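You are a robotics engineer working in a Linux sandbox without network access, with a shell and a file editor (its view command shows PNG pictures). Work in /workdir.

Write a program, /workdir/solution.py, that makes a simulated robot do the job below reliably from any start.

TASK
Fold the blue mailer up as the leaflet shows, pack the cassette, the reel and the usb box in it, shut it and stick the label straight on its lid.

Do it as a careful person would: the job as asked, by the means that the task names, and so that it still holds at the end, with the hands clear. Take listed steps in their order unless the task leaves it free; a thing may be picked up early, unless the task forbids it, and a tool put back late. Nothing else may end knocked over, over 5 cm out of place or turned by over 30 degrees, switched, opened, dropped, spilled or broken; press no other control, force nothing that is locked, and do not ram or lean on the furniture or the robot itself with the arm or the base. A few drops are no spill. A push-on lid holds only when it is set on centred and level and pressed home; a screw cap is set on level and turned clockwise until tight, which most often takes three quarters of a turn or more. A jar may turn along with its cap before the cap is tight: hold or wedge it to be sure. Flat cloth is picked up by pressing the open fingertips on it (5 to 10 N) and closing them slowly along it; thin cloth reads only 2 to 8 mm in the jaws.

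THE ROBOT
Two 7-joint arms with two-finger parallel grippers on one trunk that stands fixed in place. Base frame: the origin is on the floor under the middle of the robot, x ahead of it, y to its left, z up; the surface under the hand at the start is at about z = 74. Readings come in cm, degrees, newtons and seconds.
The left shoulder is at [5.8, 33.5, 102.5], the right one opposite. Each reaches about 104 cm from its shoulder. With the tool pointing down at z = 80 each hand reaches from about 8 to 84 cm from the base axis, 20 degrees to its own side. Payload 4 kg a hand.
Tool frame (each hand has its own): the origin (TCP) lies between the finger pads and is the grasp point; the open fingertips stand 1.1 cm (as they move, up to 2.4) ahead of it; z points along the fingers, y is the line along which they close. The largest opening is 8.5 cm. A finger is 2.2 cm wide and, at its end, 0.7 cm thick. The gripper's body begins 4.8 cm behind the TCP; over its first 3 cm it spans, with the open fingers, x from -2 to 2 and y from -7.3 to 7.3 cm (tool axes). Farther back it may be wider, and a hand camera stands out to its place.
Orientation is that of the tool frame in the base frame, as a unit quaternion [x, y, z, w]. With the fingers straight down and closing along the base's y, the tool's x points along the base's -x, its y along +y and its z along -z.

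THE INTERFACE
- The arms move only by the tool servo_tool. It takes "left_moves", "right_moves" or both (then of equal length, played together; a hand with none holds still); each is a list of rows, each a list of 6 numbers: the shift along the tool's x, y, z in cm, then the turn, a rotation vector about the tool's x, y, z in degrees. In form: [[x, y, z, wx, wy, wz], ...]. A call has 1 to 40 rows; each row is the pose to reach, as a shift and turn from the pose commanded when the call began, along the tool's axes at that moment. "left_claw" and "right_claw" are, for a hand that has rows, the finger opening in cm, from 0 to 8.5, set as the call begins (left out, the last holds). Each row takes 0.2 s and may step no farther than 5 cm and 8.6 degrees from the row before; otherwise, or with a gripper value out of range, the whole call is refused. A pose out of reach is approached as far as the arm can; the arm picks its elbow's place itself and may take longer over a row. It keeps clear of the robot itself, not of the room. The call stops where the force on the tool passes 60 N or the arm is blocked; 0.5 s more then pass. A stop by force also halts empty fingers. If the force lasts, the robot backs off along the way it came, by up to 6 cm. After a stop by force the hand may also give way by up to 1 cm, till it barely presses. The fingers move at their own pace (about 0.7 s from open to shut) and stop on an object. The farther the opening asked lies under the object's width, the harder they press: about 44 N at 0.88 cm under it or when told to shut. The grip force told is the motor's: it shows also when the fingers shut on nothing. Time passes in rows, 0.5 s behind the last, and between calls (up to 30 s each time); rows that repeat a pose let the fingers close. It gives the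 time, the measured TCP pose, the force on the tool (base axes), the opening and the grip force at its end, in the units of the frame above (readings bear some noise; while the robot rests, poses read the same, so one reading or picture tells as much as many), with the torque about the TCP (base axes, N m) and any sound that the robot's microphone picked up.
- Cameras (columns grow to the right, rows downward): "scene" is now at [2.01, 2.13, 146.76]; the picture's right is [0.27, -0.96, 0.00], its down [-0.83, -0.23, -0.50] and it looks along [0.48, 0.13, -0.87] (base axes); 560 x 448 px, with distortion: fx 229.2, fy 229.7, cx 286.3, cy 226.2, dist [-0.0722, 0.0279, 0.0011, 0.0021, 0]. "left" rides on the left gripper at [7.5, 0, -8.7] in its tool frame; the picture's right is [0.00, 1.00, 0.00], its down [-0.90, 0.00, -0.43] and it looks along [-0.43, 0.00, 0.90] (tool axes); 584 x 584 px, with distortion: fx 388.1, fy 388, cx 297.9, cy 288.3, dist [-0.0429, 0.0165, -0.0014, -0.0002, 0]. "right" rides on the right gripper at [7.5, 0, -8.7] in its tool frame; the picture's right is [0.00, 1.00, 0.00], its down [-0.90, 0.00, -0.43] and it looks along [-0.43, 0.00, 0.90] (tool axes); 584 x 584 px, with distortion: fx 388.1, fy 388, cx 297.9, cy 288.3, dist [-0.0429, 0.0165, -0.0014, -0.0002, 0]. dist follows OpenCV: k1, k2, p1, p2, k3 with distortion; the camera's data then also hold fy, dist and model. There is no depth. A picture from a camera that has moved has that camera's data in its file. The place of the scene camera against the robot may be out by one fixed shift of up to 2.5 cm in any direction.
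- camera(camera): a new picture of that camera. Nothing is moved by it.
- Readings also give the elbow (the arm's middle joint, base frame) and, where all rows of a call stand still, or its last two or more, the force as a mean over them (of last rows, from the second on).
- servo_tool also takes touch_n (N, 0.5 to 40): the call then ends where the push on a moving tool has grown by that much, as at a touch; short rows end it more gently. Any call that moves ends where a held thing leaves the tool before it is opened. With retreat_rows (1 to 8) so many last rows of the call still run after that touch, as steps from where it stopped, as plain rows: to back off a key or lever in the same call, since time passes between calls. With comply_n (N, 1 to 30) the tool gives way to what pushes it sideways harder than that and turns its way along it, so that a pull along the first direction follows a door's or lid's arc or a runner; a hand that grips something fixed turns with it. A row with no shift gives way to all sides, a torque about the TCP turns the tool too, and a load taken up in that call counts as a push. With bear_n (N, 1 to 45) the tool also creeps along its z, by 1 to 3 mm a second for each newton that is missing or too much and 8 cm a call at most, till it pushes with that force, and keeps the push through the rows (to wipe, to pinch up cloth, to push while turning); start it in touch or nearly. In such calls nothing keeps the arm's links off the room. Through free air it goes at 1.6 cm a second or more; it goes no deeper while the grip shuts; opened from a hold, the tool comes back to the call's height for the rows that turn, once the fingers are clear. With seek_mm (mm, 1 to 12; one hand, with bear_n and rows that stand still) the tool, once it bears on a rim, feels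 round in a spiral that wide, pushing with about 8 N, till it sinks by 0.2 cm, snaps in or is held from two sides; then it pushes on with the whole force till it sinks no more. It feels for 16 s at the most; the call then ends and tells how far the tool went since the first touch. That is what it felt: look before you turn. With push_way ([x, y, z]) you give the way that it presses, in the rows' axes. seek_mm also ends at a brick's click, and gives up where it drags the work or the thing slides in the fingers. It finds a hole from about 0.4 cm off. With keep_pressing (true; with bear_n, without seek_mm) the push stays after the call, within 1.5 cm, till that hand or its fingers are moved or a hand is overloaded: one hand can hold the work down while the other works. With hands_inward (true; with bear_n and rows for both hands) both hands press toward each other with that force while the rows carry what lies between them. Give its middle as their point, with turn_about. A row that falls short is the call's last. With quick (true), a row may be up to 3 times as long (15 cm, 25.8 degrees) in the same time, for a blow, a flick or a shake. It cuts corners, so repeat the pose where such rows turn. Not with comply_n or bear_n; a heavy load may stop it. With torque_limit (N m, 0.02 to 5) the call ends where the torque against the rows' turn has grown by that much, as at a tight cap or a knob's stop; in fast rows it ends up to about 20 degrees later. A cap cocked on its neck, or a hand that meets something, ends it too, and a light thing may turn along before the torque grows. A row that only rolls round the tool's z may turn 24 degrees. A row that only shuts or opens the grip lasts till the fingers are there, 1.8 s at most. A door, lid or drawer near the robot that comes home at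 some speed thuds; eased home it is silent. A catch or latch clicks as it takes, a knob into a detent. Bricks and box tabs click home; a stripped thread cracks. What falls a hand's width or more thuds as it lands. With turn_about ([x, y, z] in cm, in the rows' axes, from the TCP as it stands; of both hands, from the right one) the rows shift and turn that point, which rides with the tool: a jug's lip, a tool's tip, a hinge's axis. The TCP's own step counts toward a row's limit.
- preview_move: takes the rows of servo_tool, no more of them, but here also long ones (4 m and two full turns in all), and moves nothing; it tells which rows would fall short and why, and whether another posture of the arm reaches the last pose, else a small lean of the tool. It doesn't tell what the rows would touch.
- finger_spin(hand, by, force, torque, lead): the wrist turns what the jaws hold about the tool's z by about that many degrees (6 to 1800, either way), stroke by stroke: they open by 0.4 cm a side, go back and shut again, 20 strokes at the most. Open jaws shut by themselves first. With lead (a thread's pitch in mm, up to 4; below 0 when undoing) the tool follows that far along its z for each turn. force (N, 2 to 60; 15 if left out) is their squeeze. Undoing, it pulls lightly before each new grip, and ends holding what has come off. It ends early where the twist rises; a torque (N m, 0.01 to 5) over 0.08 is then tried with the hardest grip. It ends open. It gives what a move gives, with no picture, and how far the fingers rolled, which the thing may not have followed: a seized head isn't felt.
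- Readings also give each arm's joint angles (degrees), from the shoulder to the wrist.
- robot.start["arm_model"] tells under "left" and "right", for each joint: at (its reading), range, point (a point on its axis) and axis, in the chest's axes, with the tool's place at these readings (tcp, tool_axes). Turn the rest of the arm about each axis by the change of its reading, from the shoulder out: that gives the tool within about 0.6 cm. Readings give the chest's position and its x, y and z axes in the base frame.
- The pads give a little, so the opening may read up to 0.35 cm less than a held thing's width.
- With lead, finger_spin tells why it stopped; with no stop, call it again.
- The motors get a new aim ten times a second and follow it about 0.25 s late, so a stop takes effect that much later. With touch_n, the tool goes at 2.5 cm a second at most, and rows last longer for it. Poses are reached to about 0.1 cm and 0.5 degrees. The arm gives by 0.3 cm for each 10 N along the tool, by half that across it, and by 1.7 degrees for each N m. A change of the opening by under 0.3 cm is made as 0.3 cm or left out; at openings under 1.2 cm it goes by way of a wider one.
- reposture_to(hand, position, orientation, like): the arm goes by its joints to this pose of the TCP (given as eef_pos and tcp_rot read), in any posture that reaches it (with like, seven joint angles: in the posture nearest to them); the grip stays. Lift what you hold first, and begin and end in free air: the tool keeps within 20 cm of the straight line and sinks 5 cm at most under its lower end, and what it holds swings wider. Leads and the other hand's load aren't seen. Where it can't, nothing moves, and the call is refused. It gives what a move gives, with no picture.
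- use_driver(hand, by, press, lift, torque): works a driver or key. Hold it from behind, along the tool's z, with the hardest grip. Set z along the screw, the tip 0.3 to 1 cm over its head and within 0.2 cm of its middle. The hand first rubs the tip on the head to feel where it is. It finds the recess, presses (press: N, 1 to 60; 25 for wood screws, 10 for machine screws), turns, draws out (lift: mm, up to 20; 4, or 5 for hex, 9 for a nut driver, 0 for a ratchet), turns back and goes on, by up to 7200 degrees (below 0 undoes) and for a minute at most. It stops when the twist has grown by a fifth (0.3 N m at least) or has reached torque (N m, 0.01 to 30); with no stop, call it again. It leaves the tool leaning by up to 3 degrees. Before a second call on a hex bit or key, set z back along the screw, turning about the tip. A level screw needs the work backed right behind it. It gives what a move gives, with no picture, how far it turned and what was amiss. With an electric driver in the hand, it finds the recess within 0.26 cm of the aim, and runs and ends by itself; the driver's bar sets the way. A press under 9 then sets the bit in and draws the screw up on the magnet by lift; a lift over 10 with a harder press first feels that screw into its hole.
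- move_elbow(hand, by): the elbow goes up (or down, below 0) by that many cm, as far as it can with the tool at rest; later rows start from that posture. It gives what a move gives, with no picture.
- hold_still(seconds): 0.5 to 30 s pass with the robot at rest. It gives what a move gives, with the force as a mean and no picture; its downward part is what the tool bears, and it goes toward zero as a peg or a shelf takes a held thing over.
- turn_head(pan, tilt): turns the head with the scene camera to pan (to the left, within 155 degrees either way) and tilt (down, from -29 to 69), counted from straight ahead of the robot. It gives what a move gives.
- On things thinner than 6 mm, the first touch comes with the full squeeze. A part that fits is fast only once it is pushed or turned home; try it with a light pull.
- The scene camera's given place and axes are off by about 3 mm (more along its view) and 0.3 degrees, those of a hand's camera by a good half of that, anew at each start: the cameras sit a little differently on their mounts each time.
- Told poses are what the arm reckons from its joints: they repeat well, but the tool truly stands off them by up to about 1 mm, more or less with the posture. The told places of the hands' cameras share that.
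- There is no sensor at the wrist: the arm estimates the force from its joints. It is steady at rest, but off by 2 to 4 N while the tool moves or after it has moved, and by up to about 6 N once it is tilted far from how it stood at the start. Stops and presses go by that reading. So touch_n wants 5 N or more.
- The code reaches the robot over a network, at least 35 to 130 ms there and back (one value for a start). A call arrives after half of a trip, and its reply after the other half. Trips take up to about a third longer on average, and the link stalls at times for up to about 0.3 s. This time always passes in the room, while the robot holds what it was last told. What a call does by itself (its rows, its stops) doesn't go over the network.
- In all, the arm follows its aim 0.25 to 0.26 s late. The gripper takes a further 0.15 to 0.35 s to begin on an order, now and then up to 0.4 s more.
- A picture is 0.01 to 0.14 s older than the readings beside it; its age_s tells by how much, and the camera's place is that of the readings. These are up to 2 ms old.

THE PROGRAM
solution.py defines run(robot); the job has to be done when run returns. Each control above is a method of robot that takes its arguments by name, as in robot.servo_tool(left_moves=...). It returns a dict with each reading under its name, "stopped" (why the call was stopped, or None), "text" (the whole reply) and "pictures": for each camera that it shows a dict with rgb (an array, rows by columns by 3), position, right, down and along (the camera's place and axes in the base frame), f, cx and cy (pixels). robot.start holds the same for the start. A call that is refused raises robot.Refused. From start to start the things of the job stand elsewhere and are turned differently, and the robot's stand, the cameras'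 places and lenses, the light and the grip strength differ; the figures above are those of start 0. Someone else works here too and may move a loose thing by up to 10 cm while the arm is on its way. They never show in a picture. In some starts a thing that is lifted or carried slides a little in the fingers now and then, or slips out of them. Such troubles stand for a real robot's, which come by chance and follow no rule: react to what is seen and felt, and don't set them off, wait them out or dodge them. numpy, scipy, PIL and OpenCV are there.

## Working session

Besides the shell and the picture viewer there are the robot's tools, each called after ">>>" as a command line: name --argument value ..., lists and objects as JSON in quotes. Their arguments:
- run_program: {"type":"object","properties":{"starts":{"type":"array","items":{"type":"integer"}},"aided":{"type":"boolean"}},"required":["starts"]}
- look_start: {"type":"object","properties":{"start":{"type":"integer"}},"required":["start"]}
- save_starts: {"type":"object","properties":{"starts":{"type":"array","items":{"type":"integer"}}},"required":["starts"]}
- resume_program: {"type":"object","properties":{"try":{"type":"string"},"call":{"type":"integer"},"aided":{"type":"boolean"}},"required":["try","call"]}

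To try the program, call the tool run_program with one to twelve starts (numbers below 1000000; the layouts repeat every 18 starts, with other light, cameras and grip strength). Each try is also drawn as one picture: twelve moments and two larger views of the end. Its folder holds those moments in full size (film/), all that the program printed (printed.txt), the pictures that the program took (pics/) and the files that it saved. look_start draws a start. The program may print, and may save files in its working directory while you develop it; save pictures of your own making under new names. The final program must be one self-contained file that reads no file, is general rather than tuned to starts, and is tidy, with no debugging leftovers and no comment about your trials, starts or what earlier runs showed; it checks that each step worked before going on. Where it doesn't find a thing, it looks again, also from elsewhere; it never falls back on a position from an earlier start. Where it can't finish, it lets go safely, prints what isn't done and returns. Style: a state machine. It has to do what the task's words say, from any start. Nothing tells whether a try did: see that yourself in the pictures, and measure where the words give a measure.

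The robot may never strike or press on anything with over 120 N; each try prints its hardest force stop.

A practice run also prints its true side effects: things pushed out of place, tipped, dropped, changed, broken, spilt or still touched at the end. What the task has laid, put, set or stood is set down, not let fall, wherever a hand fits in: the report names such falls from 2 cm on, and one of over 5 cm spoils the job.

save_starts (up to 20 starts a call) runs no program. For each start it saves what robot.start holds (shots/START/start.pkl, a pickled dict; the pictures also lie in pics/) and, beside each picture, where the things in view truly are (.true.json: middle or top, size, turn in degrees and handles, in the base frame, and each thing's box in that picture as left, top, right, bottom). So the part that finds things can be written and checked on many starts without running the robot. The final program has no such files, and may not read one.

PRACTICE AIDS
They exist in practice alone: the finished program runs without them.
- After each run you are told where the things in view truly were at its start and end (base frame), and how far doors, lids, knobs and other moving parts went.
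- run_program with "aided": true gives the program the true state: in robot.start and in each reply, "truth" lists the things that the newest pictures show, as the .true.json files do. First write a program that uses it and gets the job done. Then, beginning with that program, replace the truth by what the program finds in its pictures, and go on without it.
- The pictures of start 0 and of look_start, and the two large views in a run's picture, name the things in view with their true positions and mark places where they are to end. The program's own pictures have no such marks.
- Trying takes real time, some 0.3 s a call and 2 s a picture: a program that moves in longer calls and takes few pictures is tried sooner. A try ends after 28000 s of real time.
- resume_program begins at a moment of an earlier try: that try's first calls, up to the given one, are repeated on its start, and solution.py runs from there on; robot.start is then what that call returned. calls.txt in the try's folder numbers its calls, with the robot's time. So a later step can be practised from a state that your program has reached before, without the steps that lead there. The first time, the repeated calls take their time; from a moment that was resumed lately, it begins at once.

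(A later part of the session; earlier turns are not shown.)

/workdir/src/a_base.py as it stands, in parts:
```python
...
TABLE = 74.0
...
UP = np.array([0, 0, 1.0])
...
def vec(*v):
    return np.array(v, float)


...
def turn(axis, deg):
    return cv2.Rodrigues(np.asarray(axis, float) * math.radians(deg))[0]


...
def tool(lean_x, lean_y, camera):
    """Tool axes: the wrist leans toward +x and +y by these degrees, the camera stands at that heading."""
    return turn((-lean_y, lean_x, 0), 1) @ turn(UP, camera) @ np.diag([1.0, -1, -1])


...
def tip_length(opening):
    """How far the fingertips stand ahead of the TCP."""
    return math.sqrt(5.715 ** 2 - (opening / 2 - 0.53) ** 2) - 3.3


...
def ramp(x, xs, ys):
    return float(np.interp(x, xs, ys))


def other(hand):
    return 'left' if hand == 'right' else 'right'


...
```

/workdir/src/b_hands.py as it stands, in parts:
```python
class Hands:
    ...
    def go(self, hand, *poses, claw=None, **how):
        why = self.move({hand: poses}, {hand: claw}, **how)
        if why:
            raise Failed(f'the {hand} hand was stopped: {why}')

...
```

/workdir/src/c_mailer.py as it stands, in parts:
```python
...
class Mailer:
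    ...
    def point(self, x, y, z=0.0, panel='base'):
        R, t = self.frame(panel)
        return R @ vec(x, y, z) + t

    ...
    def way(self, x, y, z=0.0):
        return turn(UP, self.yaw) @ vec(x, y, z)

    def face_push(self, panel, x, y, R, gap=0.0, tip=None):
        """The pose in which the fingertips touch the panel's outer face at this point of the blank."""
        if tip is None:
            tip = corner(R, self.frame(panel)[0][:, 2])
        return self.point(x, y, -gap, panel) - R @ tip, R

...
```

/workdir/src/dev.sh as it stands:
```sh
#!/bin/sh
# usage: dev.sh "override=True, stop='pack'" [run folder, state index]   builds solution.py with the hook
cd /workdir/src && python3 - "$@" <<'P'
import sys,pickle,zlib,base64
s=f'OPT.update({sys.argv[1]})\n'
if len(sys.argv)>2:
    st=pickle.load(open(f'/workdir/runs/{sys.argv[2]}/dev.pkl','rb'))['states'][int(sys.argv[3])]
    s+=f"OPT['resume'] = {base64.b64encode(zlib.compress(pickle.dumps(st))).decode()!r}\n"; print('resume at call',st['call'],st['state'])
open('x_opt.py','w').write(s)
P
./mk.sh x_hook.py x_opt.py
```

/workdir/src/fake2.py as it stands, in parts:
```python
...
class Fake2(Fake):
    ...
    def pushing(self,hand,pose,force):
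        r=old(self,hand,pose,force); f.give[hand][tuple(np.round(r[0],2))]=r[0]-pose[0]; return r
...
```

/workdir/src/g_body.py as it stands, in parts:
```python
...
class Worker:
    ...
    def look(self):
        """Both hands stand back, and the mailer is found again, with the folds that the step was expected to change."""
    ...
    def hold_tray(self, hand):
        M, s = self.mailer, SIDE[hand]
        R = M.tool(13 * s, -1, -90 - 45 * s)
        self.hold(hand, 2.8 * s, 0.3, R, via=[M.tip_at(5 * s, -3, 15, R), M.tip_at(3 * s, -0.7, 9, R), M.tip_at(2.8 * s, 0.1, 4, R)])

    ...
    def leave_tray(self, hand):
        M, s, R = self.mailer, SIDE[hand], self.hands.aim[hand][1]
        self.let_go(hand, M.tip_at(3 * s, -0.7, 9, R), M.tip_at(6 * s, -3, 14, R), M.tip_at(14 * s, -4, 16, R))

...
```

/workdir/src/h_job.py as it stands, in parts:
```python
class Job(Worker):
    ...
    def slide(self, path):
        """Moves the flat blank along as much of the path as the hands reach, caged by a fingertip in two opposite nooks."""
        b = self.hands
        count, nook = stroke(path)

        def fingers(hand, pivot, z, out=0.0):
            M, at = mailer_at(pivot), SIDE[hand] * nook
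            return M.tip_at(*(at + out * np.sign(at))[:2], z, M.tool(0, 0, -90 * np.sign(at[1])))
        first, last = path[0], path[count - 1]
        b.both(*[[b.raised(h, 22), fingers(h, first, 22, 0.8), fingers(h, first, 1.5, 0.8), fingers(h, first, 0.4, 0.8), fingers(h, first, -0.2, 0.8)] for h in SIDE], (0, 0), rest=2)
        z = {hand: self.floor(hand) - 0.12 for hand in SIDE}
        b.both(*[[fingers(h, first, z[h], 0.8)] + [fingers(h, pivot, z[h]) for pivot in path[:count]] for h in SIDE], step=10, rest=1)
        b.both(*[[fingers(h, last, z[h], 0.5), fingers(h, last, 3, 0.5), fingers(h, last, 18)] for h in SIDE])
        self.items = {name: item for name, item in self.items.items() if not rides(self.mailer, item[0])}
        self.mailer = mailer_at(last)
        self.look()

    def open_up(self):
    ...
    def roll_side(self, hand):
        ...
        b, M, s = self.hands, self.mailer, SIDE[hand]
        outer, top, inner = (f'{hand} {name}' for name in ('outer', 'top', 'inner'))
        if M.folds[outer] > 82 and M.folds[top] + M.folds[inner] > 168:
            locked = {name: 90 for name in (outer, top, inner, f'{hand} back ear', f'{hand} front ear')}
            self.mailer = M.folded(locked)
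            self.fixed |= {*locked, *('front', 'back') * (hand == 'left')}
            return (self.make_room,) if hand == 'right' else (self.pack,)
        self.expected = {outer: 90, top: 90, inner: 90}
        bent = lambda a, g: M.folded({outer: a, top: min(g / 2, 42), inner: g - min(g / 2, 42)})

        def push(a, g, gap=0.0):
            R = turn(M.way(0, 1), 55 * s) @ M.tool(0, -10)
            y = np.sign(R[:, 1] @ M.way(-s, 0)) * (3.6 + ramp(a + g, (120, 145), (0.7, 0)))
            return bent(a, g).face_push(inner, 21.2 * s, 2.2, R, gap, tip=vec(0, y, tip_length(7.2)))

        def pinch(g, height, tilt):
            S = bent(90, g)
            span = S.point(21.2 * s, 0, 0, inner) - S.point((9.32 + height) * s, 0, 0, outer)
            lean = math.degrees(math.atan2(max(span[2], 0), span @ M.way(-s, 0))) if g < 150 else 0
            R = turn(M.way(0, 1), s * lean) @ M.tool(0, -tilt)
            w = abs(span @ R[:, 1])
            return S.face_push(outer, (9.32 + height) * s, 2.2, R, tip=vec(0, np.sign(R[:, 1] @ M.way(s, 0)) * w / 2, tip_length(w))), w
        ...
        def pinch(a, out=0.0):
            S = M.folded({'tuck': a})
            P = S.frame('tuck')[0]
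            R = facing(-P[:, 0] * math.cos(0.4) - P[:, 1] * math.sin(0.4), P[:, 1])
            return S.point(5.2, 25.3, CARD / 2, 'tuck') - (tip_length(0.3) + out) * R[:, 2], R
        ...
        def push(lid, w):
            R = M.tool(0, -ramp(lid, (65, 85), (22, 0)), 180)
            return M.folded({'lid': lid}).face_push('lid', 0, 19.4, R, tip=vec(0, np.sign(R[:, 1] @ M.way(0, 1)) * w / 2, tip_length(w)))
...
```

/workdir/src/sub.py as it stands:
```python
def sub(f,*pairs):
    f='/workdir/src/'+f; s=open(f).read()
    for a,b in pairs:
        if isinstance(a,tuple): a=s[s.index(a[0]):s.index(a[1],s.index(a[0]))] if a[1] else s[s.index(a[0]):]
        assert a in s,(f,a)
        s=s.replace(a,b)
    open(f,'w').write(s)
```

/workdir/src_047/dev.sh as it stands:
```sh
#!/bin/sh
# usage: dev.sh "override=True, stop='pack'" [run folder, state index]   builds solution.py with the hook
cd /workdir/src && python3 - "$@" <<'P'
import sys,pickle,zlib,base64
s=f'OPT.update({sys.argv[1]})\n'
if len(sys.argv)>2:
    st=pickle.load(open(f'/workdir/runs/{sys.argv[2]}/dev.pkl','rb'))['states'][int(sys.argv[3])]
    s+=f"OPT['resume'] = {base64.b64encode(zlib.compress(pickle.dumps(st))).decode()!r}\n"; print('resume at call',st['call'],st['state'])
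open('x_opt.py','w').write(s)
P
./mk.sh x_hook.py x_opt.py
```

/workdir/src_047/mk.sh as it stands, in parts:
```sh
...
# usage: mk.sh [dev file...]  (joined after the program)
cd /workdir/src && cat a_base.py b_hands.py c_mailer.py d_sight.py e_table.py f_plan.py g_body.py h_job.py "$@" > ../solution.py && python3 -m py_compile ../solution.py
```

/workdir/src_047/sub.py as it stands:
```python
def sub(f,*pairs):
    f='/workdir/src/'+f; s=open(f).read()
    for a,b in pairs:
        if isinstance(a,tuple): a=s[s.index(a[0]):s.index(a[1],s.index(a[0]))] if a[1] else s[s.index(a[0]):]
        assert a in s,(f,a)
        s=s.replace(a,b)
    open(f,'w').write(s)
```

>>> resume_program --try "048_start51" --call 162 --aided true

```text
start 51: the program ran to its end; ended at 452 s after 33 calls; force stops 0; side effects: tm mailer right side is still touched; tm mailer right roll is still touched; tm mailer right inner is still touched; picture: runs/056_start51/film.png
truly, at the start (base frame, cm): blue mailer middle [39.0, -4.8, 74.1], turned -103.0 degrees; cassette middle [52.5, -30.5, 74.8], turned -63.0 degrees; blue mailer inside top [39.4, -4.9, 74.3], turned -103.0 degrees; reel middle [57.5, -41.0, 74.8], turned 33.0 degrees; usb box middle [68.9, -38.3, 74.8], turned -83.0 degrees; label middle [45.4, 32.8, 81.5], turned -98.0 degrees; blue mailer left back ear middle [50.1, 4.5, 74.1], turned to 0.0 degrees (shut 90.0, open 0.0); blue mailer left outer wall middle [41.8, 7.5, 74.1], turned to -0.0 degrees (shut 90.0, open 0.0); blue mailer left wall top middle [42.6, 11.0, 74.1], turned to 0.0 degrees (shut 90.0, open 0.0); blue mailer left inner wall middle [43.4, 14.4, 74.1], turned to 0.0 degrees (shut 90.0, open 0.0); blue mailer back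 wall middle [47.7, -6.8, 74.1], turned to -0.0 degrees (shut 90.0, open 0.0); blue mailer left lid wing middle [58.6, 1.6, 74.1], turned to 0.0 degrees (shut 90.0, open 0.0); blue mailer left front ear middle [33.0, 8.4, 74.1], turned to -0.0 degrees (shut 90.0, open 0.0); blue mailer lid middle [56.2, -8.7, 74.1], turned to -0.0 degrees (shut 90.0, open 0.0); blue mailer front wall middle [30.3, -2.8, 74.1], turned to 0.0 degrees (shut 90.0, open 0.0); blue mailer right inner wall middle [34.6, -24.0, 74.1], turned to 0.0 degrees (shut 90.0, open 0.0)
truly, at the end (base frame, cm): blue mailer middle [47.4, -12.9, 74.1], turned -95.0 degrees; cassette middle [40.1, -43.0, 74.8], turned -90.0 degrees; blue mailer inside top [47.8, -12.9, 74.3], turned -95.0 degrees; reel middle [57.5, -41.0, 74.8], turned 33.0 degrees; usb box middle [69.1, -38.6, 74.8], turned 0.0 degrees; label middle [45.4, 32.8, 81.5], turned -98.0 degrees; blue mailer right inner wall middle [46.7, -21.4, 77.7], turned to 108.1 degrees (shut 90.0, open 0.0); blue mailer right outer wall middle [46.6, -22.2, 77.4], turned to 90.4 degrees (shut 90.0, open 0.0); blue mailer right back ear middle [50.1, -22.1, 77.5], turned to 90.2 degrees (shut 90.0, open 0.0); blue mailer right wall top middle [46.6, -21.8, 80.8], turned to 68.9 degrees (shut 90.0, open 0.0); blue mailer right front ear middle [43.2, -21.5, 77.4], turned to 90.3 degrees (shut 90.0, open 0.0); blue mailer back wall middle [53.4, -13.4, 77.4], turned to 83.2 degrees (shut 90.0, open 0.0); blue mailer front wall middle [41.5, -12.4, 77.4], turned to 85.6 degrees (shut 90.0, open 0.0); blue mailer right lid wing middle [55.0, -24.2, 85.7], turned to 0.9 degrees (shut 90.0, open 0.0); blue mailer left lid wing middle [56.9, -3.1, 85.7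], turned to 0.1 degrees (shut 90.0, open 0.0); blue mailer lid middle [56.0, -13.6, 85.6], turned to -16.6 degrees (shut 90.0, open 0.0)
truly, parts that move: blue mailer left back ear turns from 90 (shut) to 0 (open) degrees: 0 at the start, 0 to 86.8 on the way, 86.8 at the end; blue mailer left outer wall turns from 90 (shut) to 0 (open) degrees: -0 at the start, -0 to -0 on the way, 0 at the end; blue mailer left wall top turns from 90 (shut) to 0 (open) degrees: 0 at the start, 0 to 0 on the way, 0 at the end; blue mailer left inner wall turns from 90 (shut) to 0 (open) degrees: 0 at the start, 0 to 0 on the way, 0 at the end; blue mailer back wall turns from 90 (shut) to 0 (open) degrees: -0 at the start, -0 to 92.2 on the way, 83.2 at the end; blue mailer left lid wing turns from 90 (shut) to 0 (open) degrees: 0 at the start, 0 to 0.1 on the way, 0.1 at the end; blue mailer left front ear turns from 90 (shut) to 0 (open) degrees: -0 at the start, -0 to 89.7 on the way, 89.7 at the end; blue mailer lid turns from 90 (shut) to 0 (open) degrees: -0 at the start, -16.7 to -0 on the way, -16.6 at the end
exp
```

```bash
cd /workdir; tail -n +16 runs/056_start51/log.txt | cut -c1-160 | head -20
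```

```text
  177 424s roll_side:1427 r[47.3,-21.4,77.7]F[0,-0,3]w1.68g0T[0.24,-0.11,-0.10] | RO=90.3 RI=119.8 RT=54.0  
  178 430s roll_side:1429 l[46.5,-7.1,90.5]F[0,-0,-2]w0.00g28T[0.14,-0.07,-0.07] | back=83.3 front=85.6 lid=-17 RT=51.7 BM@47.1,-12.8,74.1,-94.0t0  
  179 431s roll_side:1431 r[47.3,-21.4,77.7]F[0,-2,13]w1.72g2T[0.12,0.23,-0.15] | RI=118.0 RT=53.4  
  180 433s roll_side:1431 r[47.3,-21.4,77.7]F[1,-1,19]w1.72g2T[0.11,0.46,-0.13] | RI=116.6 RT=54.8  
  181 434s roll_side:1431 r[47.3,-21.4,77.6]F[0,-2,24]w1.76g3T[0.07,0.62,-0.12] | RI=114.7 RT=56.6  
  182 435s roll_side:1431 r[47.3,-21.4,77.5]F[1,-2,28]w1.80g4T[0.06,0.81,-0.08] | RI=112.4 RT=58.8  
  183 437s roll_side:1437 r[47.3,-21.4,77.5]F[1,-1,26]w1.76g3T[0.09,0.84,-0.04] | RI=110.0 RT=62.9  
  184 438s roll_side:1437 r[47.3,-21.5,77.5]F[3,-1,25]w1.76g3T[0.18,0.94,-0.03] | RI=106.4 RT=68.4  
  185 439s roll_side:1437 r[47.3,-21.6,77.4]F[3,0,27]w1.84g5T[0.37,1.31,0.13] | RFE=92 RT=69.0  
  186 441s roll_side:1437 r[47.3,-21.6,77.5]F[3,2,27]w1.84g5T[0.44,1.20,0.16] |   
  187 442s roll_side:1437 r[47.3,-21.6,77.5]F[2,1,26]w1.88g7T[0.57,1.02,0.33] | RI=106.6  
  188 443s roll_side:1437 r[47.2,-21.6,77.5]F[1,1,25]w1.93g7T[0.82,0.66,0.39] | RI=107.0  
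  189 445s roll_side:1437 r[47.3,-21.7,77.5]F[2,1,23]w1.93g7T[0.67,0.53,0.31] | RI=108.7  
  190 446s roll_side:1437 r[47.3,-21.8,77.5]F[1,2,24]w1.88g7T[0.62,0.80,0.35] | RI=109.8  
  191 447s roll_side:1441 r[47.3,-21.9,77.6]F[-1,-0,7]w1.72g2T[0.38,-0.02,0.02] | RO=90.1 RI=114.4 RT=65.0  
  192 448s roll_side:1442 r[47.3,-21.8,77.4]F[3,0,37]w1.76g3T[0.21,1.14,0.04] | RO=90.4 RI=110.2 RT=68.7  
  193 450s roll_side:1441 r[47.3,-21.7,77.6]F[1,-0,2]w1.68g1T[0.13,0.10,0.06] | RI=113.7 RT=63.5 stopped in row 2 (right hand): the held thing left the tool; th
  194 451s roll_side:1441 l[46.5,-7.1,90.5]F[1,0,-1]w0.00g28T[0.15,0.09,-0.15] r[47.4,-21.7,77.6]F[0,-1,4]w1.68g1T[0.07,0.09,0.03] | RI=114.1  
  195 452s roll_side:1442 r[47.3,-21.7,77.4]F[4,-1,36]w1.76g3T[0.16,1.48,0.07] | RI=108.1 RT=68.9  
FAILED exp
```

```bash
cd /workdir/src; 
python3 - <<'P'
import os; os.chdir('/workdir/src')
from sub import sub
sub('h_job.py',(("        def pinch(g, height, tilt):","        self.look()\n        return self.roll_side"),
"""        def pinch(g, reach, height, tilt):
            S = bent(90, g)
            span = S.point((16.5 + reach) * s, 0, 0, inner) - S.point((9.32 + height) * s, 0, 0, outer)
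            lean = math.degrees(math.atan2(max(span[2], 0), span @ M.way(-s, 0))) if g < 150 else 0
            R = turn(M.way(0, 1), s * lean) @ M.tool(0, -tilt)
            w = abs(span @ R[:, 1])
            return S.face_push(outer, (9.32 + height) * s, 2.2, R, tip=vec(0, np.sign(R[:, 1] @ M.way(s, 0)) * w / 2, tip_length(w))), w
        self.hold_tray(other(hand))
        now = M.folds[outer], M.folds[top] + M.folds[inner]
        p, R = push(*now, 2)
        b.go(hand, (p + M.way(2 * s, -2, 10), R), (p + M.way(0.7 * s, 0, 3), R), claw=7.2)
        b.go(hand, (p, R), *[push(a, g) for a, g in (now, (48, 30), (60, 40), (74, 48), (87, 55)) if a >= min(now[0], 87)])
        for g in 52, 65, 80, 95, 110, 125, 140, 155, 168:
            pose, w = pinch(g, ramp(g, (52, 140), (2.8, 4.7)), ramp(g, (110, 125, 140, 168), (4.2, 4, 3.2, 2.3)), ramp(g, (110, 125, 140, 155), (10, 14, 22, 33)))
            b.go(hand, pose, claw=w, rest=1)
            if g == 95:
                self.leave_tray(other(hand))
        (p, R), _ = pinch(180, 4.7, 2.2, 33)
        p = p + M.way(-0.2 * s, 0)
        down = lambda force: b.pushing(hand, (vec(p[0], p[1], TABLE + 3.4), R), -force * UP)
        b.heard = ''
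        b.go(hand, (p, R), claw=1.5, rest=2)
        for w, force in (1.0, 22), (0.9, 32), (1.0, 40), (0.9, 42):
            b.go(hand, down(12), claw=1.6, rest=3)
            b.go(hand, down(3), claw=w, rest=3)
            b.go(hand, down(12), down(force), rest=4)
            if 'click' in b.heard:
                break
        b.go(hand, (p, R), claw=2.5 if 'click' in b.heard else 7, rest=3)
        b.go(hand, (p - 8 * R[:, 2] + 2 * UP, R), (p - 8 * R[:, 2] + M.way(8 * s, 0, 8), R))
"""),("top: min(g / 2, 42), inner: g - min(g / 2, 42)}","top: min(g / 2, 72), inner: g - min(g / 2, 72)}"))
P
./dev.sh "fails=0, stop='make_room', watch=('right top','right inner','right outer')" 048_start51 26
```

```text
resume at call 162 ('roll_side', 'right')
```

>>> resume_program --try "048_start51" --call 162 --aided true

```text
start 51: the program ran to its end; ended at 448 s after 34 calls; force stops 0; side effects: none; picture: runs/057_start51/film.png
truly, at the start (base frame, cm): blue mailer middle [39.0, -4.8, 74.1], turned -103.0 degrees; cassette middle [52.5, -30.5, 74.8], turned -63.0 degrees; blue mailer inside top [39.4, -4.9, 74.3], turned -103.0 degrees; reel middle [57.5, -41.0, 74.8], turned 33.0 degrees; usb box middle [68.9, -38.3, 74.8], turned -83.0 degrees; label middle [45.4, 32.8, 81.5], turned -98.0 degrees; blue mailer left back ear middle [50.1, 4.5, 74.1], turned to 0.0 degrees (shut 90.0, open 0.0); blue mailer left outer wall middle [41.8, 7.5, 74.1], turned to -0.0 degrees (shut 90.0, open 0.0); blue mailer left wall top middle [42.6, 11.0, 74.1], turned to 0.0 degrees (shut 90.0, open 0.0); blue mailer left inner wall middle [43.4, 14.4, 74.1], turned to 0.0 degrees (shut 90.0, open 0.0); blue mailer back wall middle [47.7, -6.8,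 74.1], turned to -0.0 degrees (shut 90.0, open 0.0); blue mailer left lid wing middle [58.6, 1.6, 74.1], turned to 0.0 degrees (shut 90.0, open 0.0); blue mailer left front ear middle [33.0, 8.4, 74.1], turned to -0.0 degrees (shut 90.0, open 0.0); blue mailer lid middle [56.2, -8.7, 74.1], turned to -0.0 degrees (shut 90.0, open 0.0); blue mailer front wall middle [30.3, -2.8, 74.1], turned to 0.0 degrees (shut 90.0, open 0.0); blue mailer right inner wall middle [34.6, -24.0, 74.1], turned to 0.0 degrees (shut 90.0, open 0.0)
truly, at the end (base frame, cm): blue mailer middle [46.9, -12.3, 74.1], turned -93.0 degrees; cassette middle [40.1, -43.0, 74.8], turned -90.0 degrees; blue mailer inside top [47.3, -12.3, 74.3], turned -93.0 degrees; reel middle [57.5, -41.0, 74.8], turned 33.0 degrees; usb box middle [69.1, -38.6, 74.8], turned 0.0 degrees; label middle [45.4, 32.8, 81.5], turned -98.0 degrees; blue mailer right lid wing middle [52.9, -23.2, 86.1], turned to 1.0 degrees (shut 90.0, open 0.0); blue mailer left lid wing middle [54.0, -2.0, 86.1], turned to 0.1 degrees (shut 90.0, open 0.0); blue mailer tuck flap middle [55.1, -12.7, 94.3], turned to 0.2 degrees (shut 90.0, open 0.0); blue mailer right wall top middle [46.4, -21.3, 80.6], turned to 93.1 degrees (shut 90.0, open 0.0); blue mailer lid middle [53.5, -12.6, 86.0], turned to -12.1 degrees (shut 90.0, open 0.0); blue mailer right outer wall middle [46.4, -21.6, 77.4], turned to 89.6 degrees (shut 90.0, open 0.0); blue mailer left front ear middle [44.3, -3.1, 77.2], turned to 89.6 degrees (shut 90.0, open 0.0); blue mailer right inner wall middle [46.4, -20.9, 77.4], turned to 86.3 degrees (shut 90.0, open 0.0); blue mailer left back ear middle [50.5, -3.3, 77.2], turned to 86.6 degrees (shut 90.0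, open 0.0); blue mailer left wall top middle [47.8, 3.9, 74.2], turned to 0.1 degrees (shut 90.0, open 0.0)
truly, parts that move: blue mailer left back ear turns from 90 (shut) to 0 (open) degrees: 0 at the start, 0 to 86.8 on the way, 86.6 at the end; blue mailer left outer wall turns from 90 (shut) to 0 (open) degrees: -0 at the start, -0 to -0 on the way, 0 at the end; blue mailer left wall top turns from 90 (shut) to 0 (open) degrees: 0 at the start, 0 to 0.1 on the way, 0.1 at the end; blue mailer left inner wall turns from 90 (shut) to 0 (open) degrees: 0 at the start, 0 to 0 on the way, 0 at the end; blue mailer back wall turns from 90 (shut) to 0 (open) degrees: -0 at the start, -0 to 92.2 on the way, 91.1 at the end; blue mailer left lid wing turns from 90 (shut) to 0 (open) degrees: 0 at the start, 0 to 0.1 on the way, 0.1 at the end; blue mailer left front ear turns from 90 (shut) to 0 (open) degrees: -0 at the start, -0 to 89.7 on the way, 89.6 at the end; blue mailer lid turns from 90 (shut) to 0 (open) degrees: -0 at the start, -12.1 to -0 on the way, -12.1 at the end
```

```bash
cd /workdir; tail -n +4 runs/057_start51/log.txt | sed 's/T\[[^]]*\]//g; s/l\[[^|]* r\[/r[/' | cut -c1-140 | head -28
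```

```text
  165 406s roll_side:1415 r[48.3,-21.6,82.1]F[1,-2,1]w7.21g1 | RFE=90 RO=90.4 RI=36.1 RT=14.4  
  166 407s roll_side:1418 r[48.2,-22.3,81.7]F[1,0,5]w5.45g1 | RI=37.3 RT=15.0  
  167 408s roll_side:1418 r[48.4,-21.9,81.7]F[1,-1,3]w5.45g0 | RI=39.3 RT=24.6  
  168 409s roll_side:1418 r[48.3,-21.3,81.6]F[3,2,4]w5.45g2 | RI=41.4 RT=37.6  
  169 411s roll_side:1418 r[48.4,-20.8,81.4]F[1,0,2]w5.08g1 | RO=89.6 RI=43.1 RT=51.9  
  170 413s let_go:1059<leave_tray:1063 l[43.6,1.2,92.7]F[1,-1,-1]w0.00g28 | RT=52.5  
  171 414s roll_side:1418 r[48.4,-20.3,81.0]F[1,2,2]w4.80g1 | RI=43.4 RT=66.9  
  172 415s roll_side:1418 r[48.3,-19.9,80.4]F[2,0,4]w4.52g0 | RO=88.8 RI=52.6 RT=73.1  
  173 416s roll_side:1418 r[47.9,-20.0,79.5]F[3,-1,4]w3.96g1 | RO=87.6 RI=62.9 RT=79.7  
  174 418s roll_side:1418 r[47.5,-20.4,78.8]F[0,1,-1]w3.00g1 | RO=88.3 RI=79.2 RT=77.2  
  175 419s roll_side:1418 r[47.4,-20.9,78.5]F[2,-0,4]w1.96g4 | RO=89.2 RI=88.8 RT=79.8  
  176 420s roll_side:1425 r[47.4,-21.3,78.3]F[1,1,2]w1.48g0 | RO=89.9 RI=109.6 RT=69.3 stopped in row 3 (right hand): the held thing left th
  177 421s roll_side:1425 r[47.4,-21.2,78.4]F[2,1,2]w1.48g0 |   
  178 422s roll_side:1427 r[47.3,-21.1,77.5]F[0,-0,17]w1.48g0 | RI=109.2 RT=69.6  
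  179 424s roll_side:1428 r[47.3,-21.2,77.5]F[-1,-0,9]w1.04g3 | RI=109.6 RT=69.3  
  180 425s roll_side:1429 r[47.3,-21.1,77.5]F[0,-2,26]w1.04g2 |   
  181 427s roll_side:1427 r[47.3,-21.1,77.5]F[1,-1,16]w1.64g0 |   
  182 428s roll_side:1428 r[47.3,-21.1,77.5]F[2,-0,9]w1.04g6 |   
  183 430s roll_side:1429 r[47.3,-21.1,77.5]F[4,-1,36]w1.04g6 |   
  184 431s roll_side:1427 r[47.3,-21.1,77.5]F[3,-0,18]w1.59g0 |   
  185 433s roll_side:1428 r[47.3,-21.1,77.5]F[3,-0,11]w1.04g1 | RI=109.5 RT=69.3  
  186 434s roll_side:1429 r[47.3,-21.1,77.4]F[5,-2,45]w1.08g2 | RI=108.6 RT=70.1  
  187 436s roll_side:1427 r[47.3,-21.1,77.5]F[4,0,17]w1.56g0 | RI=109.1 RT=69.6  
  188 438s roll_side:1428 r[47.3,-21.0,77.5]F[3,2,2]w1.00g2 | RI=101.4 RT=78.7 stopped in row 4 (right hand): the held thing left the tool; 
  189 439s roll_side:1428 r[47.4,-21.2,77.5]F[3,4,7]w0.96g2 |   
  190 440s roll_side:1429 r[47.4,-21.1,77.2]F[6,-1,40]w1.00g2 | RI=86.2 RT=94.2  heard: click, click
  191 442s roll_side:1432 r[47.4,-21.2,78.3]F[-1,0,1]w2.48g0 | RT=93.1  
  192 445s roll_side:1433 r[43.1,-28.8,93.3]F[2,-1,2]w2.48g0 |   
```

```bash
cd /workdir/src; 
python3 - <<'P'
import os; os.chdir('/workdir/src')
from sub import sub
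sub('h_job.py',(("        for w, force in (1.0, 22), (0.9, 32)","            if 'click' in b.heard:\n                break"),
"""        for force in 22, 32, 40, 40:
            b.go(hand, down(0), claw=0.3, rest=4)
            b.go(hand, down(0), claw=1.4, rest=3)
            b.go(hand, down(12), down(force), rest=4)
"""),("            if g == 95:\n","            if g == 140:\n"),("TABLE + 3.4), R), -force * UP)","TABLE + 3.4 + 0.4 * (not force)), R), -force * UP)"))
P
cat fake2.py; grep -h "out of reach" /workdir/runs/048*/log.txt | grep -v FAILED | sed 's/ F\[[^]]*\]//g' | cut -c1-250 | awk 'NR<=14'
```

```text
"""Runs the whole state machine on a kinematic stand-in: python3 fake2.py LAYOUT [state names to report]"""
import sys, pickle, runpy, types, inspect, numpy as np
sys.path.insert(0,'/workdir/src')
from fake import *
import os; ENV=os.environ.get('ENV')
class Fake2(Fake):
    def __init__(s,G,n):
        L=pickle.load(open('/workdir/dev/layouts.pkl','rb'))[n]; Fake.__init__(s,G,n,G['Mailer'](*L['M'])); s.L=L; T=L['T']; s.grip={'left':0,'right':0}
        s.items={k:(np.array([*T[k]['centre'][:2],T[k]['centre'][2]+.8]),T[k]['yaw']) for k in G['ITEMS']}; s.quiet=False
        s.leaf=T.get('leaflet') or dict(centre={6:[73,55,87],7:[78,50,87]}[n],yaw=-90)
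    def reply(s):
        r=Fake.reply(s)
        for h in s.arm: r[h+'_elbow']=s.arm[h].fk(s.q[h])[2][3]; r[h+'_grip_force']=20
        for h in s.arm:
            if s.w[h]==0.3: r[h+'_gripper_width']=0.9
        r['text']='heard: click'; return r
    def note(s,k,v):
        if ENV and not (k[1] in ('FENCE','FEEDER','LEAFLET','UNREACHED','near','far','joint','pole','table','reel','usb box','cassette') or (s.M.folds['lid']>80 and k[0]!='hands' and s.pose['right'][0][1]>s.M.y)): return
        Fake.note(s,k,v)
    def turn_head(s,**k): return {}
    def reposture_to(s,hand,position,orientation,like):
        s.pose[hand]=np.array(position),Rot.from_quat(orientation).as_matrix(); s.q[hand]=s.arm[hand].ik(*s.pose[hand],np.radians(like))[0]; return s.reply()
    def extra(s,h,W,names):
        G=s.G; t=s.L['table']; T=s.L['T']; out={}
        def box(c,yaw,half): d=abs((W-c)@G['turn'](G['UP'],yaw))-half; return np.linalg.norm(d.clip(0),axis=1)+np.minimum(d.max(1),0)
        out['FENCE']=box(np.array([t['far']+1,t['right']+100,74]),0,np.array([1,100,11.3]))
        out['FEEDER']=box(np.array(T['label feeder']['centre']),T['label feeder']['yaw'],np.array([6,5.9,3.75]))
        P=(W-[*s.leaf['centre'][:2],74])@G['turn'](G['UP'],s.leaf['yaw']); u=unit([11.65,27.5]); a=(P[:,1]+9.65)*u[0]+P[:,2]*u[1]; n=(P[:,1]+9.65)*u[1]-P[:,2]*u[0]
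        d=abs(np.c_[P[:,0],a-15,n-1.5])-[21,15,1.5]; out['LEAFLET']=np.linalg.norm(d.clip(0),axis=1)+np.minimum(d.max(1),0)
        for k,(m,yaw) in s.job.items.items(): out[k]=box(m-[0,0,.8],yaw,np.array([*G['ITEMS'][k].max(0),.8]))+(0.8 if k=='reel' else 0)
        for k,d in out.items(): i=d.argmin(); s.note((h,k,names[i].replace('pad','tip')),d[i])
def main(n,only):
    G=runpy.run_path('/workdir/solution.py')['Job'].survey.__globals__; f=Fake2(G,n); Mailer=G['Mailer']; Job=G['Job']; Hands=G['Hands']
    for name in('tip_at','face_push','edge_push'):
        def wrapf(fn):
            def g(self,*a,**k):
                r=fn(self,*a,**k); f.states[tuple(np.round(r[0],2))]=self; return r
            return g
        setattr(Mailer,name,wrapf(getattr(Mailer,name)))
    old=Hands.pushing
    def pushing(self,hand,pose,force):
        r=old(self,hand,pose,force); f.give[hand][tuple(np.round(r[0],2))]=r[0]-pose[0]; return r
    Hands.pushing=pushing; Hands.load=lambda self,h: -12*unit(self.aim[h][0]*[1,1,0]*0+[f.job.mailer.x,f.job.mailer.y,0]-self.aim[h][0]*[1,1,0])
    def press(self,hand,pose,way,force): self.go(hand,self.pushing(hand,pose,force*way)); return pose[0]
    Hands.press=press
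    move=Hands.move
    def moved(self,*a,**k):
        fr=[x for x in inspect.stack(0) if x.function in Job.__dict__]; name=fr[0].function if fr else '?'
        f.check=not only or any(x.function in only for x in fr)
        r=move(self,*a,**k)
        sub=[x for x in inspect.stack(0) if x.function in G['Worker'].__dict__]
        if f.check: f.report(f"{name}{'>'+sub[-1].function if sub else ''}:{fr[0].lineno if fr else ''}")
        f.log={}; return r
    Hands.move=moved
    def survey(self):
        f.job=self; self.go_home(); self.mailer=f.M; t=G['Table'].__new__(G['Table']); t.__dict__.update(f.L['table']); self.table=t; t.label_place=lambda v:t.label; self.places=t.places(); return self.arrange,
    def find_items(self):
        f.items.update(self.items); self.go_home(); self.items={k:v for k,v in f.items.items() if k not in self.packed}; self.scene=1
    Job.label_on_lid=lambda self,h:(np.zeros(3),0)
    Job.survey=survey; Job.find_items=find_items; Job.view=lambda self,c:1
    def find(views,guess,changed,fixed): f.M=guess.folded({**changed,'base':0}); return f.M
    slide=Job.slide
    def slid(self,path):
        old=self.mailer; f.items.update(self.items); slide(self,path); M=self.mailer
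        f.items={k:((M.point(*((m-old.point(0,0))@old.frame()[0])),y+M.yaw-old.yaw) if G['rides'](old,m) else (m,y)) for k,(m,y) in f.items.items()}
    Job.slide=slid
    look=Job.look
    def looked(self): f.M=self.mailer.folded({**self.expected,'base':0}); look(self)
    Job.look=looked; G['find_mailer']=find
    G['fit_item']=lambda views,name,near,reach:(*f.job.items[name],1)
    G['fit_slab']=lambda views,o,th,near,reach,yaws:(near,float(np.median(yaws)),0 if reach==0.6 else 1)
    run=G.get('real_run',G['run']); run(f); print('time',round(f.t))
if __name__=='__main__':
    for n in sys.argv[1].split(','): print('LAYOUT',n); main(int(n),sys.argv[2:])
  79 147s pry:1078<open_up:1231 l[40.1,-7.4,82.9]F[-9,2,1]w0.0 r[61.1,-6.0,76.6]F[4,-1,23]w0.0 | LO=2 front=9 back=18 BM@52.5,-9.3,75.9,-87.0t18  left hand out of reach, approached as far as the arm can: row 9 (row 9: the arm would meet the other arm
  80 148s back_off:1125<recover:1668 l[40.1,-7.4,82.9]F[-9,2,1]w0.0 r[61.1,-6.0,76.6]F[4,-1,23]w0.0 |   left hand out of reach, approached as far as the arm can: row 1 (row 1: the arm would meet the other arm; short by 1.8 cm and 0.0 degrees)
  81 148s back_off:1126<recover:1668 l[40.1,-7.4,82.9]F[-9,2,1]w0.0 r[61.1,-6.0,76.6]F[4,-1,23]w0.0 |   left hand out of reach, approached as far as the arm can: row 1 (row 1: the arm would meet the other arm; short by 3.4 cm and 0.0 degrees)
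  96 183s pry:1078<open_up:1231 l[39.8,-7.3,81.1]F[-10,0,1]w0.0 r[61.0,-6.2,76.6]F[2,-0,27]w0.0 | LO=3 front=6 back=15 BM@52.5,-9.4,75.7,-87.0t15  left hand out of reach, approached as far as the arm can: row 8 (row 8: the arm would meet the other ar
  97 184s back_off:1125<recover:1668 l[39.8,-7.3,81.1]F[-10,0,1]w0.0 r[61.0,-6.2,76.6]F[2,-0,27]w0.0 |   left hand out of reach, approached as far as the arm can: row 1 (row 1: the arm would meet the other arm; short by 1.8 cm and 0.0 degrees)
  98 185s back_off:1126<recover:1668 l[39.8,-7.3,81.1]F[-10,0,1]w0.0 r[61.0,-6.2,76.6]F[2,-0,27]w0.0 |   left hand out of reach, approached as far as the arm can: row 1 (row 1: the arm would meet the other arm; short by 3.8 cm and 0.0 degrees)
  101 190s go_home:937<recover:1669 l[40.3,-7.1,96.4]F[1,1,-2]w0.0 r[60.6,-7.2,97.9]F[-2,1,1]w0.0 |   left hand out of reach, approached as far as the arm can: row 5 (row 5: the arm would meet the other arm; short by 1.7 cm and 0.0 degrees)
  102 190s go_home:937<recover:1669 l[40.3,-7.1,96.4]F[1,1,-2]w0.0 r[60.6,-7.2,98.0]F[-2,0,0]w0.0 |   left hand out of reach, approached as far as the arm can: row 1 (row 1: the arm would meet the other arm; short by 1.6 cm and 0.0 degrees)
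  22 36s find_items:965<find_items:1764 l[46.8,36.5,105.2]F[12,29,20]w0.0 r[46.2,29.8,102.0]F[-12,-28,-20]w0.0 |   right hand out of reach, approached as far as the arm can: row 14 (row 14: the arm would meet the other arm; short by 0.5 cm and 0.0 de
  24 38s go_home:939<recover:1669 l[46.7,36.4,105.1]F[11,28,18]w0.0 r[46.7,29.7,102.2]F[-13,-27,-18]w0.0 |   left hand out of reach, approached as far as the arm can: row 1 (row 1: the arm would meet the other arm; short by 2.0 cm and 6.0 degrees)
  26 40s go_home:939<recover:1669 l[46.7,36.4,105.1]F[11,28,18]w0.0 r[46.7,29.7,102.2]F[-13,-27,-19]w0.0 |   left hand out of reach, approached as far as the arm can: row 1 (row 1: the arm would meet the other arm; short by 1.9 cm and 6.0 degrees)
  28 41s go_home:939<recover:1669 l[46.7,36.4,105.1]F[11,28,18]w0.0 r[46.7,29.7,102.2]F[-13,-27,-19]w0.0 |   left hand out of reach, approached as far as the arm can: row 1 (row 1: the arm would meet the other arm; short by 1.9 cm and 6.0 degrees)
  116 267s hold:1050<back_wall:1272 l[39.0,2.2,86.0]F[1,-0,0]w0.0 |   left hand out of reach, approached as far as the arm can: row 9 (row 9: the arm would meet the robot's body; short by 0.5 cm and 2.0 degrees)
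  117 269s back_off:1125<recover:1668 l[37.3,2.5,88.0]F[-1,1,0]w0.0 |   left hand out of reach, approached as far as the arm can: row 2 (row 2: the arm would meet the robot's body; short by 0.9 cm and 0.0 degrees)
```

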